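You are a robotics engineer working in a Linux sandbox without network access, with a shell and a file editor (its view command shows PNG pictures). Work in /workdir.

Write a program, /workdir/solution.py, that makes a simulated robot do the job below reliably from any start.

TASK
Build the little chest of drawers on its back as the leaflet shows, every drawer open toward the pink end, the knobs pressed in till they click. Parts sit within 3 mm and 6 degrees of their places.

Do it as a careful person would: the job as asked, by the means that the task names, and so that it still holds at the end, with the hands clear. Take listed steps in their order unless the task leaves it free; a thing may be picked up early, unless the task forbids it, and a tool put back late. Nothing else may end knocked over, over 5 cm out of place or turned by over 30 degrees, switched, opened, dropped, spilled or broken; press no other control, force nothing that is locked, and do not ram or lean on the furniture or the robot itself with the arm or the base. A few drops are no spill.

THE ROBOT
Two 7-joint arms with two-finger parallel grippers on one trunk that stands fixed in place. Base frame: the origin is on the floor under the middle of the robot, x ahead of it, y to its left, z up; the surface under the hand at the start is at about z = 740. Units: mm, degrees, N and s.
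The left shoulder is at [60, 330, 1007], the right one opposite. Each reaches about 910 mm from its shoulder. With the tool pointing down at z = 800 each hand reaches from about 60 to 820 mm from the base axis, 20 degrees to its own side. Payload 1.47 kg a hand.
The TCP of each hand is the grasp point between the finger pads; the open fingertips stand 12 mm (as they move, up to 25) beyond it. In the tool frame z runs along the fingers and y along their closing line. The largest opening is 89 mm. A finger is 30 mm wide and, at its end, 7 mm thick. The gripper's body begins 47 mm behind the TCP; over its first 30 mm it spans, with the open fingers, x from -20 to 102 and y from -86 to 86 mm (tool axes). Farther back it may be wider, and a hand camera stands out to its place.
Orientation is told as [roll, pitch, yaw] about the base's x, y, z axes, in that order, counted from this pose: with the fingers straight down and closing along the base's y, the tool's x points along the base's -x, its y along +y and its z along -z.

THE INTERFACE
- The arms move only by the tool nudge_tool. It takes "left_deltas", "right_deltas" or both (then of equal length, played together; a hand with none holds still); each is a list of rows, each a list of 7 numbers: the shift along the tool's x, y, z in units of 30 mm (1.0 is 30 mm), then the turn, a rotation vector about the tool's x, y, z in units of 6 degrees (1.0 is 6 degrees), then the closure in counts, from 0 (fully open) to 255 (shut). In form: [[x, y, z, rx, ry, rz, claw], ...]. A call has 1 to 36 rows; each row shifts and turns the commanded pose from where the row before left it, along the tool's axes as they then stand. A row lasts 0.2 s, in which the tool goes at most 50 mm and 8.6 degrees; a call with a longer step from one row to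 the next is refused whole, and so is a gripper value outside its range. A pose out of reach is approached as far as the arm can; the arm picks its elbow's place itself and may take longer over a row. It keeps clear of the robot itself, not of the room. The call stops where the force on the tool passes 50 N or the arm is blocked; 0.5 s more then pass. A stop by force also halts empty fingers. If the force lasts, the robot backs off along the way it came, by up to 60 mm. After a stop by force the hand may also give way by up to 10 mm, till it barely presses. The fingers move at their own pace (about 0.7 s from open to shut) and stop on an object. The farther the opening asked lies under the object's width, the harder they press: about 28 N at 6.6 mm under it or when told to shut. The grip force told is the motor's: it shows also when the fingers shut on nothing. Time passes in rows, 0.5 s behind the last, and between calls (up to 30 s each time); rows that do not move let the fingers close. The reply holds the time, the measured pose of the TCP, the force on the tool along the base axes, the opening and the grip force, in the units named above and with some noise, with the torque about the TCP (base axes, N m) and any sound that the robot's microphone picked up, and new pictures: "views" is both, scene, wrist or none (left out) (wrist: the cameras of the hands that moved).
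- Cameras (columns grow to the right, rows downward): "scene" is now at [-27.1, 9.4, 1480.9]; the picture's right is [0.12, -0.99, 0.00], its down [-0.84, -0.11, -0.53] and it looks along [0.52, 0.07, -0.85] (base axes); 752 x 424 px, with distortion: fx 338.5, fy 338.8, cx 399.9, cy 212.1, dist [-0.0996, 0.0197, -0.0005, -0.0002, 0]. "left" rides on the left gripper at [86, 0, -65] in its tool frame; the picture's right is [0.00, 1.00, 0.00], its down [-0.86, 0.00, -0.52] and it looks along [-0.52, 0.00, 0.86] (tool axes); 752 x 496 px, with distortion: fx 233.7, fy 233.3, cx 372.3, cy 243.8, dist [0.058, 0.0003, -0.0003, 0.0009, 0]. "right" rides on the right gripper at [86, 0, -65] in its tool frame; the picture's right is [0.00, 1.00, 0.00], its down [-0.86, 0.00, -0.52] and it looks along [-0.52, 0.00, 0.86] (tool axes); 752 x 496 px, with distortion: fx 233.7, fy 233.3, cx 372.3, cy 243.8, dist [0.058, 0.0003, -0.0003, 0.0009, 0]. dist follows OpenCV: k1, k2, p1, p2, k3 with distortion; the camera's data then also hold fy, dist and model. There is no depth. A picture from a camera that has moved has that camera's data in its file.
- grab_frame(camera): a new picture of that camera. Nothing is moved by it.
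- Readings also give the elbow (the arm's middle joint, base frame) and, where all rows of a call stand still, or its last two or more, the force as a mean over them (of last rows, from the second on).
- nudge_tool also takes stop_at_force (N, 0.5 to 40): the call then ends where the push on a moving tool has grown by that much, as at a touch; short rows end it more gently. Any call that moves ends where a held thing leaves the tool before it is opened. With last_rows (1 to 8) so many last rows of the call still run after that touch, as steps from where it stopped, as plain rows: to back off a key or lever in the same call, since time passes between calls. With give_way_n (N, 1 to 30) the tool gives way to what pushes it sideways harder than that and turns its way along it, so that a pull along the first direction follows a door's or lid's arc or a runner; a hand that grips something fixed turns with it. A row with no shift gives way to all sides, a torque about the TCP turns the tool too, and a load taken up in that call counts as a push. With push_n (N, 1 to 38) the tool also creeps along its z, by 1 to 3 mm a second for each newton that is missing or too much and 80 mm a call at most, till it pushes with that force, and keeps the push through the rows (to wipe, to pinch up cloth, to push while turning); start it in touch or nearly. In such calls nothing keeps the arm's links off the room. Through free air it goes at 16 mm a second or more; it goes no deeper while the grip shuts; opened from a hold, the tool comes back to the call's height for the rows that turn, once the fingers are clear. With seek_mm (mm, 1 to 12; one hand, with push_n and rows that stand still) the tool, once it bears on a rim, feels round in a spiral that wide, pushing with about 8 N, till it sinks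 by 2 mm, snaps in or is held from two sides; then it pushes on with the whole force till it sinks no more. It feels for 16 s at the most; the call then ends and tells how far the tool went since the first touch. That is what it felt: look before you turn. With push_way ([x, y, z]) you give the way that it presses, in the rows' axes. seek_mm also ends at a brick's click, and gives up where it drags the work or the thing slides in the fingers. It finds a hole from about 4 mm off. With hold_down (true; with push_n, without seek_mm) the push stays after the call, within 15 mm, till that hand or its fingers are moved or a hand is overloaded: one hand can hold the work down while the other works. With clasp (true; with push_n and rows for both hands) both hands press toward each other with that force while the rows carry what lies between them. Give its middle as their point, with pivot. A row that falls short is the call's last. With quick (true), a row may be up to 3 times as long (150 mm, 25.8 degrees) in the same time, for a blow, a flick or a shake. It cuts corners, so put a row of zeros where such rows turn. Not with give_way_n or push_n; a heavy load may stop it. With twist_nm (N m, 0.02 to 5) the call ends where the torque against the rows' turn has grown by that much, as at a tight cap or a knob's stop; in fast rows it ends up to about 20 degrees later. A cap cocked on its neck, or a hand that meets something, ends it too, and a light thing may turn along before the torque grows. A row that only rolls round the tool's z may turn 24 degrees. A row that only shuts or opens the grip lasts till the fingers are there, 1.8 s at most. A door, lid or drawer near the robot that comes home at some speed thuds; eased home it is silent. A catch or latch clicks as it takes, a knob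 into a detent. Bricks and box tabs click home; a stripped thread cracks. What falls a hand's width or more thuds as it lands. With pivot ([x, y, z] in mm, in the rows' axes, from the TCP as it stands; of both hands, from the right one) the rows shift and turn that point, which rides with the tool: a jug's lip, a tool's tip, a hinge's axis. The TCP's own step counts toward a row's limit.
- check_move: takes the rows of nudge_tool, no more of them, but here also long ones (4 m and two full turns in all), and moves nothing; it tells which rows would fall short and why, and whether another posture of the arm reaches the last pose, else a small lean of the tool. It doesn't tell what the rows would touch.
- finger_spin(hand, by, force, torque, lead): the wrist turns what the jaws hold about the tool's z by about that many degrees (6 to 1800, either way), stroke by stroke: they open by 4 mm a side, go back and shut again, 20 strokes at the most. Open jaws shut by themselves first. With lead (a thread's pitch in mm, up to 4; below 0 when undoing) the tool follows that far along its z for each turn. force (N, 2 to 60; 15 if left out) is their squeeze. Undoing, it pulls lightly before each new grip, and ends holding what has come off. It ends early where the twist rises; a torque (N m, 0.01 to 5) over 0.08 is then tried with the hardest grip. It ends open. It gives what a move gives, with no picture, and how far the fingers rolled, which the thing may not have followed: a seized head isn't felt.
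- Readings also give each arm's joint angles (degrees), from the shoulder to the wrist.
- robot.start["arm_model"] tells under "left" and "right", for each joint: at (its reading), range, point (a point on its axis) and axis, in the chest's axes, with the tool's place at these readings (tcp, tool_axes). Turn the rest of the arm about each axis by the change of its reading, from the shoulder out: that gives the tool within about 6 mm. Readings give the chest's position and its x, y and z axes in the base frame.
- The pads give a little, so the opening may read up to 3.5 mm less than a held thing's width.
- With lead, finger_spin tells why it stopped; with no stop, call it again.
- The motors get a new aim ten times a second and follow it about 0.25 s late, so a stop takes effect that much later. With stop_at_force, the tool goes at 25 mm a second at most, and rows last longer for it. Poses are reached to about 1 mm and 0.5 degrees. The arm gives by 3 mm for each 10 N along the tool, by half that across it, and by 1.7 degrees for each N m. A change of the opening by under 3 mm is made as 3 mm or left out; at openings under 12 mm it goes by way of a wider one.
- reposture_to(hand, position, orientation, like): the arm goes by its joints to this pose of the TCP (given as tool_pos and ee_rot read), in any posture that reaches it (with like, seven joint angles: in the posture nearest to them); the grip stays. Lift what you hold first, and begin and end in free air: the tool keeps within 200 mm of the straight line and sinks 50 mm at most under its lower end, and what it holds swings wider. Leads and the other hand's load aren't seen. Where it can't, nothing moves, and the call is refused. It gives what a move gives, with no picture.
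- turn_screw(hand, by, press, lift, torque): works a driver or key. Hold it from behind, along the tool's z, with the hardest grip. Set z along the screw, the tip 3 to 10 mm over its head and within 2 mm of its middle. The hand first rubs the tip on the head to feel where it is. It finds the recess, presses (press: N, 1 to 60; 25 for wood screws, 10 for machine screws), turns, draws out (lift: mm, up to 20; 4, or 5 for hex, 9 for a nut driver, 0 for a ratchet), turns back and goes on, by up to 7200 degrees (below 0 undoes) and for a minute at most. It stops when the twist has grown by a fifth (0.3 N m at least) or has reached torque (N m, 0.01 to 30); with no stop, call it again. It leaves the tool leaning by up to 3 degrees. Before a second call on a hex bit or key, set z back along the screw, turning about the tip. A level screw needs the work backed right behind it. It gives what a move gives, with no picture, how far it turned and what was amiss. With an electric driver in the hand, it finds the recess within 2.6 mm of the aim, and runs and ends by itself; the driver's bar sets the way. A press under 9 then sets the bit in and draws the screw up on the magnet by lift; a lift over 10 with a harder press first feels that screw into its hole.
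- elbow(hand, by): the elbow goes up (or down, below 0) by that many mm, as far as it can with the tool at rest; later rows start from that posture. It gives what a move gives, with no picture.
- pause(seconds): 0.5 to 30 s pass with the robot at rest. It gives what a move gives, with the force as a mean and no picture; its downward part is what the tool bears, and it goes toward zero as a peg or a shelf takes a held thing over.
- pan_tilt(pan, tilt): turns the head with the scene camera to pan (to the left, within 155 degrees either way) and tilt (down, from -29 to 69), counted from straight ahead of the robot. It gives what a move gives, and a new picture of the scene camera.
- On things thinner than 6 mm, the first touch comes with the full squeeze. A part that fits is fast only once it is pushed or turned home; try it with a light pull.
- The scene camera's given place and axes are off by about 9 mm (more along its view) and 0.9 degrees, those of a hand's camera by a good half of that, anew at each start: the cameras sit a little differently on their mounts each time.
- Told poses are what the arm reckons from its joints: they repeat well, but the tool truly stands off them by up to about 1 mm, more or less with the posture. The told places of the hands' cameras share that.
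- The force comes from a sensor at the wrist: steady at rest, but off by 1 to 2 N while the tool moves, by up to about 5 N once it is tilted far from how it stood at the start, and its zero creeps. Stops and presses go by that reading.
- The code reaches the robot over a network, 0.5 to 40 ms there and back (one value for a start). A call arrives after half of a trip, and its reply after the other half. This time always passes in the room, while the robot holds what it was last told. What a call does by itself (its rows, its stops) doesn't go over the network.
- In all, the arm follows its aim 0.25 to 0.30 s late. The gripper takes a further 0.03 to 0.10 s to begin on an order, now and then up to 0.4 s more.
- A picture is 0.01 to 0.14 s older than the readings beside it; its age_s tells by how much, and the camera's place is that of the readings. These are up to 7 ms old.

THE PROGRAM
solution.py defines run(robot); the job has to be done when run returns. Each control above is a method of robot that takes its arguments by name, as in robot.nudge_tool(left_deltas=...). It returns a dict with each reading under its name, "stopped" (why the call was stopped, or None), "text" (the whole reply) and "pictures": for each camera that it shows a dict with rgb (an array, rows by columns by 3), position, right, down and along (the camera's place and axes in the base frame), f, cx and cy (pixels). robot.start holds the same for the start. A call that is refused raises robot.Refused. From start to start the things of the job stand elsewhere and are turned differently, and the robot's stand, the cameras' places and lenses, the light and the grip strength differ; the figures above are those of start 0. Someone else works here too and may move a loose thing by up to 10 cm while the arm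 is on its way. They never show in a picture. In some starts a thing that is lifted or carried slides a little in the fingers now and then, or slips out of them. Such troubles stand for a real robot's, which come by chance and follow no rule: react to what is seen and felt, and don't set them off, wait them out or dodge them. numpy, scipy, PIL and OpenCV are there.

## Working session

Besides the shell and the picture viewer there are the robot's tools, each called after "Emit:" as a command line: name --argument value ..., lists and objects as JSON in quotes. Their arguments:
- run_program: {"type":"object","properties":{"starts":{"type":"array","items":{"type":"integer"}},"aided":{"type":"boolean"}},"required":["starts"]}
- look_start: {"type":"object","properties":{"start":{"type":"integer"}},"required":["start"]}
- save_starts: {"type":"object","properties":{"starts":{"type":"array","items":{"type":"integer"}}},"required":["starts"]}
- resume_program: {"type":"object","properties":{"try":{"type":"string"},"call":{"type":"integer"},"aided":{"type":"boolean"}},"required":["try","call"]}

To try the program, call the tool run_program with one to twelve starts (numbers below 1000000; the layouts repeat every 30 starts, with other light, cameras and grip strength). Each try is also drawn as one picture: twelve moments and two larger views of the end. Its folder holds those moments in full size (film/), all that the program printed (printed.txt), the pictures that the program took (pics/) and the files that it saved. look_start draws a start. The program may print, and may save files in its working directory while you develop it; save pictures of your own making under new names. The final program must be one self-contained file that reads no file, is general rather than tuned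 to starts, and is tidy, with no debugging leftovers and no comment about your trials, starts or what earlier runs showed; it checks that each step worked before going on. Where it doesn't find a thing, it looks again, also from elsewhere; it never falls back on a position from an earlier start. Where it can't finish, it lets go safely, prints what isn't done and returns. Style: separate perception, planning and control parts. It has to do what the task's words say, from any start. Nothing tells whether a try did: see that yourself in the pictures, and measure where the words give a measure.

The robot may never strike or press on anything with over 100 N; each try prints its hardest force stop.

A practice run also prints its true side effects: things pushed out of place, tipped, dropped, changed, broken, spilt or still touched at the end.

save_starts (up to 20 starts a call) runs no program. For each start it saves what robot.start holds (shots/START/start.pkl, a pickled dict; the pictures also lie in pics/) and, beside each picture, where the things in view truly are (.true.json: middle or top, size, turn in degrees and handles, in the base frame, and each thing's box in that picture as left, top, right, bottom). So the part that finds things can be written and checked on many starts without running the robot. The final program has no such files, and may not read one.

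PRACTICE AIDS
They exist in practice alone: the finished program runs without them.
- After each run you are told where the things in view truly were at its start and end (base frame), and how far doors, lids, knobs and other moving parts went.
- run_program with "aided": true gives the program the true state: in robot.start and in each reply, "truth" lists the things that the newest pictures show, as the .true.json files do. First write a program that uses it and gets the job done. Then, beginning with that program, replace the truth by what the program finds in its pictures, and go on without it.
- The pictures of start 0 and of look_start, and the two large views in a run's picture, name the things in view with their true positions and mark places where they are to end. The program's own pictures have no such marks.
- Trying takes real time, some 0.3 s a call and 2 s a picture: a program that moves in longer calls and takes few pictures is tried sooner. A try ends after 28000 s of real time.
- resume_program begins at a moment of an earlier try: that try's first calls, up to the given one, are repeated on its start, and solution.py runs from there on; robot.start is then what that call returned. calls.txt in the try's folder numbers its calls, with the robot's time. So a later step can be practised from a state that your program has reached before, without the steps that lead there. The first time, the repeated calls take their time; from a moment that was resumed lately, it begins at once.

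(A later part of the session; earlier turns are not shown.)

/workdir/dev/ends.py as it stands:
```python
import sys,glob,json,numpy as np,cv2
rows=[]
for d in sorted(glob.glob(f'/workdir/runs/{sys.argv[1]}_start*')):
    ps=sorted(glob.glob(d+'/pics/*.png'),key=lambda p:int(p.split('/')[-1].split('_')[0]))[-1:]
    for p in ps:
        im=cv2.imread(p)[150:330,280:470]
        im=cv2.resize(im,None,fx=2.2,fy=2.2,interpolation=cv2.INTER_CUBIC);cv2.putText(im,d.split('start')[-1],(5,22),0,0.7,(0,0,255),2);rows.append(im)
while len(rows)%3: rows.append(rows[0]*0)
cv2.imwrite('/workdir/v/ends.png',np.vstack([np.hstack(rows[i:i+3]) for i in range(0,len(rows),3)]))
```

Emit:
run_program --starts '[190,191,192,193,194,219]'

```text
start 190: the program ran to its end; ended at 1060 s after 601 calls; force stops 0; side effects: none; picture: runs/078_start190/film.png
truly, at the start (base frame, mm): gold chest back middle [550.0, 167.0, 748.0], turned -30.0 degrees; blue chest sleeve middle [476.0, 391.0, 770.0], turned 64.0 degrees; two-slot divider middle [589.0, 350.0, 776.0], turned -90.0 degrees; one-slot divider middle [626.0, 350.0, 776.0], turned -90.0 degrees; one-slot divider middle [662.0, 350.0, 776.0], turned -90.0 degrees; pink little drawer middle [373.0, 48.0, 770.0], turned -109.0 degrees; pink little drawer middle [455.0, 8.0, 770.0], turned -87.0 degrees; white little drawer middle [531.0, 18.0, 770.0], turned -88.0 degrees; white little drawer middle [478.0, -90.0, 770.0], turned -81.0 degrees; teal little drawer middle [417.0, -218.0, 770.0], turned 72.0 degrees; teal little drawer middle [560.0, -173.0, 770.0], turned 179.0 degrees; drawer knob middle [544.0, -86.0, 747.0], turned -65.0 degrees; drawer knob middle [589.0, -2.0, 747.0], turned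 166.0 degrees; drawer knob middle [669.0, 139.0, 747.0], turned -78.0 degrees; drawer knob middle [745.0, -190.0, 747.0], turned -1.0 degrees; drawer knob middle [820.0, -85.0, 747.0], turned -14.0 degrees
truly, at the end (base frame, mm): gold chest back middle [552.0, 170.0, 748.0], turned -30.0 degrees; blue chest sleeve middle [552.0, 171.0, 773.0], turned -30.0 degrees; two-slot divider middle [552.0, 171.0, 773.0], turned 60.0 degrees; one-slot divider middle [563.0, 189.0, 773.0], turned 150.0 degrees; one-slot divider middle [541.0, 152.0, 773.0], turned 150.0 degrees; pink little drawer middle [548.0, 223.0, 773.0], turned 150.0 degrees; pink little drawer middle [600.0, 193.0, 773.0], turned 150.0 degrees; white little drawer middle [526.0, 186.0, 773.0], turned 150.0 degrees; white little drawer middle [578.0, 156.0, 773.0], turned 149.0 degrees; teal little drawer middle [556.0, 118.0, 773.0], turned 150.0 degrees; teal little drawer middle [506.0, 149.0, 773.0], turned 149.0 degrees; drawer knob middle [600.0, 193.0, 808.0], turned -74.0 degrees; drawer knob middle [548.0, 223.0, 808.0], turned 166.0 degrees; drawer knob middle [506.0, 149.0, 808.0], turned -43.0 degrees; drawer knob middle [578.0, 156.0, 808.0], turned 151.0 degrees; drawer knob middle [526.0, 186.0, 808.0], turned 132.0 degrees
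The chest is built.

start 191: the program ran to its end; ended at 1090 s after 603 calls; force stops 0; side effects: none; picture: runs/078_start191/film.png
truly, at the start (base frame, mm): gold chest back middle [450.0, 96.0, 748.0], turned -83.0 degrees; blue chest sleeve middle [378.0, 282.0, 770.0], turned 32.0 degrees; two-slot divider middle [539.0, 300.0, 776.0], turned -90.0 degrees; one-slot divider middle [576.0, 300.0, 776.0], turned -90.0 degrees; one-slot divider middle [612.0, 300.0, 776.0], turned -90.0 degrees; pink little drawer middle [305.0, -156.0, 770.0], turned 16.0 degrees; pink little drawer middle [491.0, -24.0, 770.0], turned 101.0 degrees; white little drawer middle [381.0, -138.0, 770.0], turned 96.0 degrees; white little drawer middle [398.0, -46.0, 770.0], turned -105.0 degrees; teal little drawer middle [402.0, -220.0, 770.0], turned 155.0 degrees; teal little drawer middle [459.0, -138.0, 770.0], turned 62.0 degrees; drawer knob middle [536.0, -173.0, 747.0], turned 44.0 degrees; drawer knob middle [541.0, -131.0, 747.0], turned 73.0 degrees; drawer knob middle [629.0, -83.0, 747.0], turned 154.0 degrees; drawer knob middle [490.0, -226.0, 747.0], turned -30.0 degrees; drawer knob middle [599.0, 88.0, 747.0], turned -149.0 degrees
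truly, at the end (base frame, mm): gold chest back middle [454.0, 98.0, 748.0], turned -83.0 degrees; blue chest sleeve middle [454.0, 98.0, 773.0], turned -83.0 degrees; two-slot divider middle [455.0, 98.0, 773.0], turned 7.0 degrees; one-slot divider middle [433.0, 96.0, 773.0], turned 97.0 degrees; one-slot divider middle [476.0, 101.0, 773.0], turned -83.0 degrees; pink little drawer middle [501.0, 73.0, 773.0], turned 97.0 degrees; pink little drawer middle [493.0, 133.0, 773.0], turned 97.0 degrees; white little drawer middle [451.0, 126.0, 773.0], turned 97.0 degrees; white little drawer middle [459.0, 69.0, 773.0], turned 97.0 degrees; teal little drawer middle [408.0, 123.0, 773.0], turned 97.0 degrees; teal little drawer middle [416.0, 63.0, 773.0], turned 97.0 degrees; drawer knob middle [451.0, 126.0, 808.0], turned -81.0 degrees; drawer knob middle [408.0, 123.0, 808.0], turned -87.0 degrees; drawer knob middle [416.0, 63.0, 808.0], turned -52.0 degrees; drawer knob middle [459.0, 69.0, 808.0], turned -52.0 degrees; drawer knob middle [501.0, 73.0, 808.0], turned -131.0 degrees
Setback: the right hand was stopped: stopped in row 4 (right hand): the held thing left the tool; the commanded pose is now the measured one
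The chest is built.

start 192: the program ran to its end; ended at 989 s after 554 calls; force stops 0; side effects: none; picture: runs/078_start192/film.png
truly, at the start (base frame, mm): gold chest back middle [510.0, 204.0, 748.0], turned 88.0 degrees; blue chest sleeve middle [447.0, 412.0, 770.0], turned 56.0 degrees; two-slot divider middle [589.0, 400.0, 776.0], turned -90.0 degrees; one-slot divider middle [626.0, 400.0, 776.0], turned -90.0 degrees; one-slot divider middle [662.0, 400.0, 776.0], turned -90.0 degrees; pink little drawer middle [434.0, 66.0, 770.0], turned -117.0 degrees; pink little drawer middle [552.0, 57.0, 770.0], turned -93.0 degrees; white little drawer middle [351.0, 77.0, 770.0], turned -87.0 degrees; white little drawer middle [491.0, -21.0, 770.0], turned -58.0 degrees; teal little drawer middle [401.0, -138.0, 770.0], turned -92.0 degrees; teal little drawer middle [595.0, -57.0, 770.0], turned 76.0 degrees; drawer knob middle [679.0, -21.0, 747.0], turned 139.0 degrees; drawer knob middle [630.0, 231.0, 747.0], turned 131.0 degrees; drawer knob middle [560.0, -180.0, 747.0], turned -102.0 degrees; drawer knob middle [497.0, -155.0, 747.0], turned -49.0 degrees; drawer knob middle [664.0, 109.0, 747.0], turned 28.0 degrees
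truly, at the end (base frame, mm): gold chest back middle [514.0, 204.0, 748.0], turned 88.0 degrees; blue chest sleeve middle [514.0, 203.0, 773.0], turned -92.0 degrees; two-slot divider middle [515.0, 203.0, 773.0], turned 178.0 degrees; one-slot divider middle [536.0, 203.0, 773.0], turned -92.0 degrees; one-slot divider middle [493.0, 204.0, 773.0], turned -92.0 degrees; pink little drawer middle [556.0, 173.0, 773.0], turned 88.0 degrees; pink little drawer middle [559.0, 231.0, 773.0], turned 88.0 degrees; white little drawer middle [516.0, 232.0, 773.0], turned 88.0 degrees; white little drawer middle [514.0, 173.0, 773.0], turned 88.0 degrees; teal little drawer middle [470.0, 175.0, 773.0], turned 88.0 degrees; teal little drawer middle [473.0, 234.0, 773.0], turned 88.0 degrees; drawer knob middle [514.0, 173.0, 808.0], turned -62.0 degrees; drawer knob middle [473.0, 234.0, 808.0], turned -94.0 degrees; drawer knob middle [559.0, 231.0, 808.0], turned -91.0 degrees; drawer knob middle [516.0, 232.0, 808.0], turned 178.0 degrees; drawer knob middle [556.0, 173.0, 808.0], turned -78.0 degrees
The chest is built.

start 193: the program ran to its end; ended at 1150 s after 611 calls; force stops 0; side effects: none; picture: runs/078_start193/film.png
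truly, at the start (base frame, mm): gold chest back middle [484.0, 101.0, 748.0], turned 141.0 degrees; blue chest sleeve middle [347.0, 358.0, 770.0], turned 27.0 degrees; two-slot divider middle [489.0, 300.0, 776.0], turned -90.0 degrees; one-slot divider middle [526.0, 300.0, 776.0], turned -90.0 degrees; one-slot divider middle [562.0, 300.0, 776.0], turned -90.0 degrees; pink little drawer middle [319.0, 1.0, 770.0], turned -83.0 degrees; pink little drawer middle [478.0, -51.0, 770.0], turned 86.0 degrees; white little drawer middle [328.0, -101.0, 770.0], turned -142.0 degrees; white little drawer middle [446.0, -131.0, 770.0], turned -161.0 degrees; teal little drawer middle [301.0, -231.0, 770.0], turned -129.0 degrees; teal little drawer middle [382.0, -206.0, 770.0], turned -83.0 degrees; drawer knob middle [595.0, 256.0, 747.0], turned 120.0 degrees; drawer knob middle [505.0, -110.0, 747.0], turned -108.0 degrees; drawer knob middle [473.0, -189.0, 747.0], turned 40.0 degrees; drawer knob middle [402.0, -36.0, 747.0], turned 53.0 degrees; drawer knob middle [473.0, -271.0, 747.0], turned -45.0 degrees
truly, at the end (base frame, mm): gold chest back middle [488.0, 103.0, 748.0], turned 142.0 degrees; blue chest sleeve middle [488.0, 103.0, 773.0], turned -38.0 degrees; two-slot divider middle [489.0, 103.0, 773.0], turned 52.0 degrees; one-slot divider middle [476.0, 87.0, 773.0], turned -38.0 degrees; one-slot divider middle [502.0, 120.0, 773.0], turned -38.0 degrees; pink little drawer middle [492.0, 156.0, 773.0], turned 142.0 degrees; pink little drawer middle [539.0, 119.0, 773.0], turned 142.0 degrees; white little drawer middle [465.0, 122.0, 773.0], turned 142.0 degrees; white little drawer middle [512.0, 85.0, 773.0], turned 142.0 degrees; teal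 little drawer middle [487.0, 52.0, 773.0], turned 142.0 degrees; teal little drawer middle [440.0, 88.0, 773.0], turned 142.0 degrees; drawer knob middle [492.0, 156.0, 808.0], turned 174.0 degrees; drawer knob middle [465.0, 122.0, 808.0], turned 157.0 degrees; drawer knob middle [440.0, 88.0, 808.0], turned -86.0 degrees; drawer knob middle [487.0, 52.0, 808.0], turned -98.0 degrees; drawer knob middle [539.0, 119.0, 808.0], turned -180.0 degrees
Setback: the teal drawer is not where it was
Setback: the knob is not where it was
The chest is built.

start 194: the program ran to its end; ended at 1308 s after 726 calls; force stops 0; side effects: none; picture: runs/078_start194/film.png
truly, at the start (base frame, mm): gold chest back middle [597.0, 136.0, 748.0], turned 9.0 degrees; blue chest sleeve middle [462.0, 345.0, 770.0], turned -165.0 degrees; two-slot divider middle [639.0, 300.0, 776.0], turned -90.0 degrees; one-slot divider middle [676.0, 300.0, 776.0], turned -90.0 degrees; one-slot divider middle [712.0, 300.0, 776.0], turned -90.0 degrees; pink little drawer middle [427.0, 64.0, 770.0], turned -166.0 degrees; pink little drawer middle [627.0, -15.0, 770.0], turned -109.0 degrees; white little drawer middle [445.0, -23.0, 770.0], turned 25.0 degrees; white little drawer middle [491.0, -123.0, 770.0], turned -62.0 degrees; teal little drawer middle [501.0, -218.0, 770.0], turned 46.0 degrees; teal little drawer middle [588.0, -162.0, 770.0], turned 12.0 degrees; drawer knob middle [633.0, -83.0, 747.0], turned 54.0 degrees; drawer knob middle [565.0, -107.0, 747.0], turned -97.0 degrees; drawer knob middle [790.0, -150.0, 747.0], turned -174.0 degrees; drawer knob middle [530.0, 13.0, 747.0], turned 58.0 degrees; drawer knob middle [835.0, -211.0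, 747.0], turned -178.0 degrees
truly, at the end (base frame, mm): gold chest back middle [602.0, 135.0, 748.0], turned 9.0 degrees; blue chest sleeve middle [603.0, 135.0, 773.0], turned 9.0 degrees; two-slot divider middle [603.0, 134.0, 773.0], turned -81.0 degrees; one-slot divider middle [599.0, 156.0, 773.0], turned 9.0 degrees; one-slot divider middle [606.0, 113.0, 773.0], turned 9.0 degrees; pink little drawer middle [580.0, 86.0, 773.0], turned 9.0 degrees; pink little drawer middle [639.0, 96.0, 773.0], turned 9.0 degrees; white little drawer middle [574.0, 129.0, 773.0], turned 9.0 degrees; white little drawer middle [633.0, 139.0, 773.0], turned 10.0 degrees; teal little drawer middle [624.0, 182.0, 773.0], turned 9.0 degrees; teal little drawer middle [567.0, 173.0, 773.0], turned 9.0 degrees; drawer knob middle [633.0, 139.0, 808.0], turned -76.0 degrees; drawer knob middle [567.0, 173.0, 808.0], turned 139.0 degrees; drawer knob middle [574.0, 129.0, 808.0], turned -94.0 degrees; drawer knob middle [639.0, 96.0, 808.0], turned -130.0 degrees; drawer knob middle [580.0, 86.0, 808.0], turned -110.0 degrees
Setback: the right arm was stopped on its way: stopped (right hand): the held thing left the tool; the commanded pose is now the measured one
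Setback: the teal drawer is not where it was
The chest is built.

start 219: the program ran to its end; ended at 1103 s after 648 calls; force stops 0; side effects: none; picture: runs/078_start219/film.png
truly, at the start (base frame, mm): gold chest back middle [552.0, 86.0, 748.0], turned -81.0 degrees; blue chest sleeve middle [499.0, 334.0, 770.0], turned 31.0 degrees; two-slot divider middle [639.0, 300.0, 776.0], turned -90.0 degrees; one-slot divider middle [676.0, 300.0, 776.0], turned -90.0 degrees; one-slot divider middle [712.0, 300.0, 776.0], turned -90.0 degrees; pink little drawer middle [390.0, -68.0, 770.0], turned 67.0 degrees; pink little drawer middle [517.0, -40.0, 770.0], turned -92.0 degrees; white little drawer middle [462.0, -130.0, 770.0], turned -71.0 degrees; white little drawer middle [543.0, -129.0, 770.0], turned -51.0 degrees; teal little drawer middle [469.0, -231.0, 770.0], turned -108.0 degrees; teal little drawer middle [582.0, -220.0, 770.0], turned 57.0 degrees; drawer knob middle [655.0, 200.0, 747.0], turned -154.0 degrees; drawer knob middle [625.0, -88.0, 747.0], turned 130.0 degrees; drawer knob middle [617.0, -36.0, 747.0], turned -58.0 degrees; drawer knob middle [784.0, -193.0, 747.0], turned 157.0 degrees; drawer knob middle [600.0, -282.0, 747.0], turned 155.0 degrees
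truly, at the end (base frame, mm): gold chest back middle [555.0, 87.0, 748.0], turned -81.0 degrees; blue chest sleeve middle [555.0, 87.0, 773.0], turned 99.0 degrees; two-slot divider middle [555.0, 87.0, 773.0], turned 9.0 degrees; one-slot divider middle [577.0, 90.0, 773.0], turned -81.0 degrees; one-slot divider middle [535.0, 83.0, 773.0], turned 99.0 degrees; pink little drawer middle [593.0, 123.0, 773.0], turned 99.0 degrees; pink little drawer middle [603.0, 66.0, 773.0], turned 99.0 degrees; white little drawer middle [552.0, 117.0, 773.0], turned 99.0 degrees; white little drawer middle [560.0, 57.0, 773.0], turned 99.0 degrees; teal little drawer middle [517.0, 51.0, 773.0], turned 99.0 degrees; teal little drawer middle [509.0, 110.0, 773.0], turned 99.0 degrees; drawer knob middle [560.0, 57.0, 808.0], turned -112.0 degrees; drawer knob middle [603.0, 66.0, 808.0], turned -64.0 degrees; drawer knob middle [509.0, 110.0, 808.0], turned 127.0 degrees; drawer knob middle [552.0, 117.0, 808.0], turned 165.0 degrees; drawer knob middle [593.0, 123.0, 808.0], turned 143.0 degrees
Setback: the white drawer is not where it was
The chest is built.
```

```bash
cd /workdir && md5sum solution.py && cp solution.py dev/solution_final_d.py && python3 dev/ends.py 078 && ls -la v/ends.png
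```

```text
782e4accd9e14d834685ec5c7ccc6826  solution.py
-rw-r--r-- 1 agent agent 1376636 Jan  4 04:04 v/ends.png
```

View /workdir/v/ends.png

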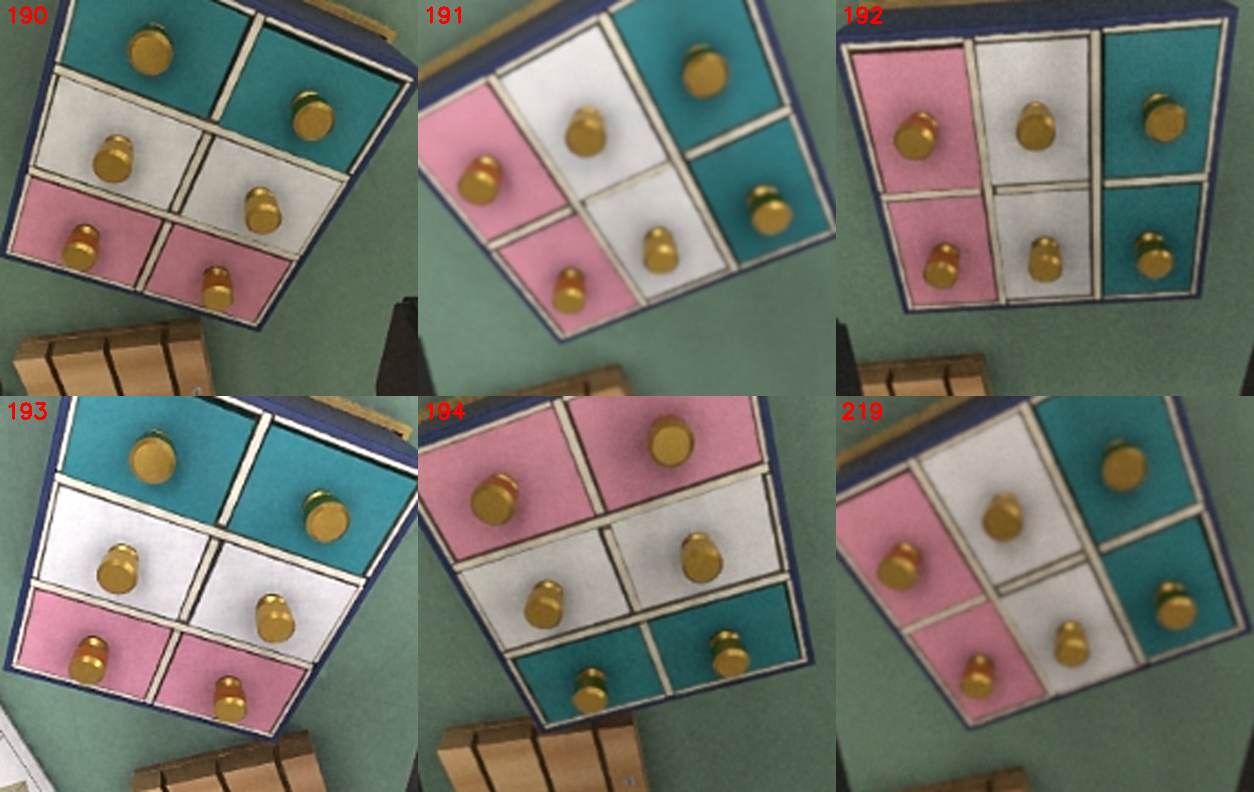

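Emit:
run_program --starts '[195,196,197,198,204,209]'

```text
start 195: the program ran to its end; ended at 1070 s after 610 calls; force stops 0; side effects: none; picture: runs/079_start195/film.png
truly, at the start (base frame, mm): gold chest back middle [536.0, 140.0, 748.0], turned 88.0 degrees; blue chest sleeve middle [427.0, 341.0, 770.0], turned -46.0 degrees; two-slot divider middle [589.0, 350.0, 776.0], turned -90.0 degrees; one-slot divider middle [626.0, 350.0, 776.0], turned -90.0 degrees; one-slot divider middle [662.0, 350.0, 776.0], turned -90.0 degrees; pink little drawer middle [365.0, -63.0, 770.0], turned 140.0 degrees; pink little drawer middle [424.0, 75.0, 770.0], turned -85.0 degrees; white little drawer middle [466.0, -34.0, 770.0], turned -75.0 degrees; white little drawer middle [551.0, -76.0, 770.0], turned -30.0 degrees; teal little drawer middle [445.0, -156.0, 770.0], turned 55.0 degrees; teal little drawer middle [578.0, -192.0, 770.0], turned -102.0 degrees; drawer knob middle [585.0, 2.0, 747.0], turned -33.0 degrees; drawer knob middle [548.0, 293.0, 747.0], turned -79.0 degrees; drawer knob middle [697.0, -150.0, 747.0], turned 33.0 degrees; drawer knob middle [655.0, 203.0, 747.0], turned 105.0 degrees; drawer knob middle [527.0, -235.0, 747.0], turned -179.0 degrees
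truly, at the end (base frame, mm): gold chest back middle [538.0, 141.0, 748.0], turned 88.0 degrees; blue chest sleeve middle [538.0, 141.0, 773.0], turned -92.0 degrees; two-slot divider middle [538.0, 141.0, 773.0], turned 178.0 degrees; one-slot divider middle [559.0, 141.0, 773.0], turned -92.0 degrees; one-slot divider middle [517.0, 141.0, 773.0], turned 88.0 degrees; pink little drawer middle [581.0, 110.0, 773.0], turned 88.0 degrees; pink little drawer middle [583.0, 169.0, 773.0], turned 88.0 degrees; white little drawer middle [539.0, 171.0, 773.0], turned 88.0 degrees; white little drawer middle [538.0, 111.0, 773.0], turned 89.0 degrees; teal little drawer middle [494.0, 113.0, 773.0], turned 89.0 degrees; teal little drawer middle [496.0, 171.0, 773.0], turned 89.0 degrees; drawer knob middle [539.0, 171.0, 808.0], turned 150.0 degrees; drawer knob middle [496.0, 171.0, 808.0], turned 145.0 degrees; drawer knob middle [583.0, 169.0, 808.0], turned -128.0 degrees; drawer knob middle [538.0, 111.0, 808.0], turned -84.0 degrees; drawer knob middle [494.0, 113.0, 808.0], turned 134.0 degrees
The chest is built.

start 196: the program ran to its end; ended at 997 s after 582 calls; force stops 0; side effects: none; picture: runs/079_start196/film.png
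truly, at the start (base frame, mm): gold chest back middle [512.0, 178.0, 748.0], turned 76.0 degrees; blue chest sleeve middle [319.0, 246.0, 770.0], turned -60.0 degrees; two-slot divider middle [489.0, 350.0, 776.0], turned -90.0 degrees; one-slot divider middle [526.0, 350.0, 776.0], turned -90.0 degrees; one-slot divider middle [562.0, 350.0, 776.0], turned -90.0 degrees; pink little drawer middle [328.0, -127.0, 770.0], turned -170.0 degrees; pink little drawer middle [480.0, 29.0, 770.0], turned -75.0 degrees; white little drawer middle [289.0, -229.0, 770.0], turned -32.0 degrees; white little drawer middle [293.0, 7.0, 770.0], turned -96.0 degrees; teal little drawer middle [250.0, -138.0, 770.0], turned -174.0 degrees; teal little drawer middle [398.0, -8.0, 770.0], turned -45.0 degrees; drawer knob middle [303.0, 119.0, 747.0], turned 5.0 degrees; drawer knob middle [452.0, -91.0, 747.0], turned -177.0 degrees; drawer knob middle [597.0, -67.0, 747.0], turned 153.0 degrees; drawer knob middle [433.0, -127.0, 747.0], turned -43.0 degrees; drawer knob middle [588.0, -192.0, 747.0], turned 13.0 degrees
truly, at the end (base frame, mm): gold chest back middle [513.0, 179.0, 748.0], turned 76.0 degrees; blue chest sleeve middle [514.0, 179.0, 773.0], turned -104.0 degrees; two-slot divider middle [514.0, 179.0, 773.0], turned 166.0 degrees; one-slot divider middle [535.0, 174.0, 773.0], turned -104.0 degrees; one-slot divider middle [494.0, 184.0, 773.0], turned 76.0 degrees; pink little drawer middle [564.0, 198.0, 773.0], turned 76.0 degrees; pink little drawer middle [549.0, 140.0, 773.0], turned 76.0 degrees; white little drawer middle [521.0, 208.0, 773.0], turned 77.0 degrees; white little drawer middle [507.0, 150.0, 773.0], turned 76.0 degrees; teal little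 drawer middle [480.0, 218.0, 773.0], turned 76.0 degrees; teal little drawer middle [466.0, 160.0, 773.0], turned 76.0 degrees; drawer knob middle [521.0, 208.0, 808.0], turned 167.0 degrees; drawer knob middle [466.0, 160.0, 808.0], turned -74.0 degrees; drawer knob middle [564.0, 198.0, 808.0], turned -84.0 degrees; drawer knob middle [480.0, 218.0, 808.0], turned -175.0 degrees; drawer knob middle [507.0, 150.0, 808.0], turned -70.0 degrees
The chest is built.

start 197: the program ran to its end; ended at 1004 s after 569 calls; force stops 0; side effects: none; picture: runs/079_start197/film.png
truly, at the start (base frame, mm): gold chest back middle [425.0, 114.0, 748.0], turned -12.0 degrees; blue chest sleeve middle [366.0, 368.0, 770.0], turned -172.0 degrees; two-slot divider middle [539.0, 300.0, 776.0], turned -90.0 degrees; one-slot divider middle [576.0, 300.0, 776.0], turned -90.0 degrees; one-slot divider middle [612.0, 300.0, 776.0], turned -90.0 degrees; pink little drawer middle [295.0, -112.0, 770.0], turned -124.0 degrees; pink little drawer middle [510.0, -16.0, 770.0], turned -105.0 degrees; white little drawer middle [325.0, -19.0, 770.0], turned -17.0 degrees; white little drawer middle [409.0, -22.0, 770.0], turned -78.0 degrees; teal little drawer middle [487.0, -104.0, 770.0], turned -87.0 degrees; teal little drawer middle [458.0, -216.0, 770.0], turned 64.0 degrees; drawer knob middle [631.0, 144.0, 747.0], turned 133.0 degrees; drawer knob middle [537.0, -255.0, 747.0], turned 143.0 degrees; drawer knob middle [630.0, -107.0, 747.0], turned -51.0 degrees; drawer knob middle [654.0, -193.0, 747.0], turned 26.0 degrees; drawer knob middle [437.0, -119.0, 747.0], turned 0.0 degrees
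truly, at the end (base frame, mm): gold chest back middle [427.0, 114.0, 748.0], turned -11.0 degrees; blue chest sleeve middle [428.0, 114.0, 773.0], turned 170.0 degrees; two-slot divider middle [427.0, 114.0, 773.0], turned 80.0 degrees; one-slot divider middle [431.0, 136.0, 773.0], turned -10.0 degrees; one-slot divider middle [423.0, 93.0, 773.0], turned 169.0 degrees; pink little drawer middle [465.0, 152.0, 773.0], turned 169.0 degrees; pink little drawer middle [406.0, 163.0, 773.0], turned 170.0 degrees; white little drawer middle [398.0, 120.0, 773.0], turned 170.0 degrees; white little drawer middle [457.0, 109.0, 773.0], turned 170.0 degrees; teal little drawer middle [449.0, 67.0, 773.0], turned 170.0 degrees; teal little drawer middle [390.0, 78.0, 773.0], turned 169.0 degrees; drawer knob middle [406.0, 163.0, 808.0], turned -158.0 degrees; drawer knob middle [457.0, 109.0, 808.0], turned -55.0 degrees; drawer knob middle [449.0, 67.0, 808.0], turned -110.0 degrees; drawer knob middle [390.0, 78.0, 808.0], turned -40.0 degrees; drawer knob middle [398.0, 120.0, 808.0], turned -86.0 degrees
The chest is built.

start 198: the program ran to its end; ended at 1037 s after 578 calls; force stops 0; side effects: none; picture: runs/079_start198/film.png
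truly, at the start (base frame, mm): gold chest back middle [396.0, 205.0, 748.0], turned 176.0 degrees; blue chest sleeve middle [359.0, 417.0, 770.0], turned -149.0 degrees; two-slot divider middle [489.0, 400.0, 776.0], turned -90.0 degrees; one-slot divider middle [526.0, 400.0, 776.0], turned -90.0 degrees; one-slot divider middle [562.0, 400.0, 776.0], turned -90.0 degrees; pink little drawer middle [260.0, 85.0, 770.0], turned 140.0 degrees; pink little drawer middle [411.0, 52.0, 770.0], turned -92.0 degrees; white little drawer middle [351.0, 31.0, 770.0], turned -96.0 degrees; white little drawer middle [434.0, -38.0, 770.0], turned -87.0 degrees; teal little drawer middle [351.0, -124.0, 770.0], turned -168.0 degrees; teal little drawer middle [476.0, -159.0, 770.0], turned -90.0 degrees; drawer knob middle [628.0, -111.0, 747.0], turned -173.0 degrees; drawer knob middle [597.0, -201.0, 747.0], turned -1.0 degrees; drawer knob middle [478.0, 25.0, 747.0], turned 34.0 degrees; drawer knob middle [424.0, -138.0, 747.0], turned 7.0 degrees; drawer knob middle [551.0, 177.0, 747.0], turned 105.0 degrees
truly, at the end (base frame, mm): gold chest back middle [400.0, 203.0, 748.0], turned 177.0 degrees; blue chest sleeve middle [400.0, 203.0, 773.0], turned 177.0 degrees; two-slot divider middle [400.0, 203.0, 773.0], turned -93.0 degrees; one-slot divider middle [399.0, 181.0, 773.0], turned 177.0 degrees; one-slot divider middle [401.0, 224.0, 773.0], turned -3.0 degrees; pink little drawer middle [368.0, 162.0, 773.0], turned -4.0 degrees; pink little drawer middle [426.0, 158.0, 773.0], turned -3.0 degrees; white little drawer middle [370.0, 204.0, 773.0], turned -4.0 degrees; white little drawer middle [429.0, 201.0, 773.0], turned -3.0 degrees; teal little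 drawer middle [373.0, 248.0, 773.0], turned -3.0 degrees; teal little drawer middle [431.0, 243.0, 773.0], turned -3.0 degrees; drawer knob middle [373.0, 248.0, 808.0], turned -146.0 degrees; drawer knob middle [370.0, 204.0, 808.0], turned -167.0 degrees; drawer knob middle [431.0, 243.0, 808.0], turned 59.0 degrees; drawer knob middle [429.0, 201.0, 808.0], turned -74.0 degrees; drawer knob middle [368.0, 162.0, 808.0], turned -47.0 degrees
The chest is built.

start 204: the program ran to its end; ended at 1148 s after 643 calls; force stops 0; side effects: none; picture: runs/079_start204/film.png
truly, at the start (base frame, mm): gold chest back middle [540.0, 118.0, 748.0], turned -18.0 degrees; blue chest sleeve middle [464.0, 305.0, 770.0], turned 167.0 degrees; two-slot divider middle [589.0, 300.0, 776.0], turned -90.0 degrees; one-slot divider middle [626.0, 300.0, 776.0], turned -90.0 degrees; one-slot divider middle [662.0, 300.0, 776.0], turned -90.0 degrees; pink little drawer middle [360.0, 26.0, 770.0], turned -94.0 degrees; pink little drawer middle [435.0, -17.0, 770.0], turned -86.0 degrees; white little drawer middle [526.0, -27.0, 770.0], turned -3.0 degrees; white little drawer middle [529.0, -131.0, 770.0], turned -106.0 degrees; teal little drawer middle [392.0, -171.0, 770.0], turned 135.0 degrees; teal little drawer middle [479.0, -213.0, 770.0], turned -72.0 degrees; drawer knob middle [593.0, -160.0, 747.0], turned 156.0 degrees; drawer knob middle [586.0, -210.0, 747.0], turned 139.0 degrees; drawer knob middle [613.0, -283.0, 747.0], turned -116.0 degrees; drawer knob middle [734.0, -139.0, 747.0], turned -139.0 degrees; drawer knob middle [610.0, -31.0, 747.0], turned 144.0 degrees
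truly, at the end (base frame, mm): gold chest back middle [543.0, 119.0, 748.0], turned -17.0 degrees; blue chest sleeve middle [543.0, 119.0, 773.0], turned 163.0 degrees; two-slot divider middle [543.0, 119.0, 773.0], turned -107.0 degrees; one-slot divider middle [537.0, 98.0, 773.0], turned -17.0 degrees; one-slot divider middle [550.0, 140.0, 773.0], turned -17.0 degrees; pink little drawer middle [527.0, 169.0, 773.0], turned 163.0 degrees; pink little drawer middle [584.0, 152.0, 773.0], turned 164.0 degrees; white little drawer middle [515.0, 129.0, 773.0], turned 163.0 degrees; white little drawer middle [572.0, 111.0, 773.0], turned 163.0 degrees; teal little drawer middle [559.0, 68.0, 773.0], turned 163.0 degrees; teal little drawer middle [502.0, 86.0, 773.0], turned 163.0 degrees; drawer knob middle [559.0, 68.0, 808.0], turned -126.0 degrees; drawer knob middle [527.0, 169.0, 808.0], turned 163.0 degrees; drawer knob middle [584.0, 152.0, 808.0], turned 163.0 degrees; drawer knob middle [502.0, 86.0, 808.0], turned 100.0 degrees; drawer knob middle [515.0, 129.0, 808.0], turned 158.0 degrees
The chest is built.

start 209: the program ran to its end; ended at 1067 s after 603 calls; force stops 0; side effects: none; picture: runs/079_start209/film.png
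truly, at the start (base frame, mm): gold chest back middle [692.0, 191.0, 748.0], turned 2.0 degrees; blue chest sleeve middle [488.0, 244.0, 770.0], turned -161.0 degrees; two-slot divider middle [639.0, 400.0, 776.0], turned -90.0 degrees; one-slot divider middle [676.0, 400.0, 776.0], turned -90.0 degrees; one-slot divider middle [712.0, 400.0, 776.0], turned -90.0 degrees; pink little drawer middle [455.0, 76.0, 770.0], turned 94.0 degrees; pink little drawer middle [535.0, 46.0, 770.0], turned -98.0 degrees; white little drawer middle [425.0, -20.0, 770.0], turned 34.0 degrees; white little drawer middle [566.0, -34.0, 770.0], turned 14.0 degrees; teal little drawer middle [470.0, -165.0, 770.0], turned 30.0 degrees; teal little drawer middle [557.0, -158.0, 770.0], turned -78.0 degrees; drawer knob middle [630.0, -12.0, 747.0], turned 120.0 degrees; drawer knob middle [596.0, 217.0, 747.0], turned 86.0 degrees; drawer knob middle [634.0, 28.0, 747.0], turned -156.0 degrees; drawer knob middle [716.0, -205.0, 747.0], turned -169.0 degrees; drawer knob middle [606.0, -84.0, 747.0], turned 2.0 degrees
truly, at the end (base frame, mm): gold chest back middle [697.0, 192.0, 748.0], turned 2.0 degrees; blue chest sleeve middle [697.0, 192.0, 773.0], turned -179.0 degrees; two-slot divider middle [697.0, 192.0, 773.0], turned -88.0 degrees; one-slot divider middle [698.0, 171.0, 773.0], turned -179.0 degrees; one-slot divider middle [697.0, 214.0, 773.0], turned 2.0 degrees; pink little drawer middle [728.0, 149.0, 773.0], turned 1.0 degrees; pink little drawer middle [669.0, 149.0, 773.0], turned 1.0 degrees; white little drawer middle [667.0, 192.0, 773.0], turned 2.0 degrees; white little drawer middle [727.0, 194.0, 773.0], turned 1.0 degrees; teal little drawer middle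 [667.0, 235.0, 773.0], turned 2.0 degrees; teal little drawer middle [726.0, 236.0, 773.0], turned 2.0 degrees; drawer knob middle [728.0, 149.0, 808.0], turned -104.0 degrees; drawer knob middle [669.0, 149.0, 808.0], turned 146.0 degrees; drawer knob middle [667.0, 192.0, 808.0], turned -102.0 degrees; drawer knob middle [667.0, 235.0, 808.0], turned -163.0 degrees; drawer knob middle [726.0, 236.0, 808.0], turned 115.0 degrees
Setback: the white drawer is not where it was
The chest is built.
```

```bash
cd /workdir && python3 dev/ends.py 079 && for d in runs/078_* runs/079_*; do echo "== $d"; cat $d/printed.txt; done
```

```text
== runs/078_start190
The chest is built.
== runs/078_start191
Setback: the right hand was stopped: stopped in row 4 (right hand): the held thing left the tool; the commanded pose is now the measured one
The chest is built.
== runs/078_start192
The chest is built.
== runs/078_start193
Setback: the teal drawer is not where it was
Setback: the knob is not where it was
The chest is built.
== runs/078_start194
Setback: the right arm was stopped on its way: stopped (right hand): the held thing left the tool; the commanded pose is now the measured one
Setback: the teal drawer is not where it was
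The chest is built.
== runs/078_start219
Setback: the white drawer is not where it was
The chest is built.
== runs/079_start195
The chest is built.
== runs/079_start196
The chest is built.
== runs/079_start197
The chest is built.
== runs/079_start198
The chest is built.
== runs/079_start204
The chest is built.
== runs/079_start209
Setback: the white drawer is not where it was
The chest is built.
```

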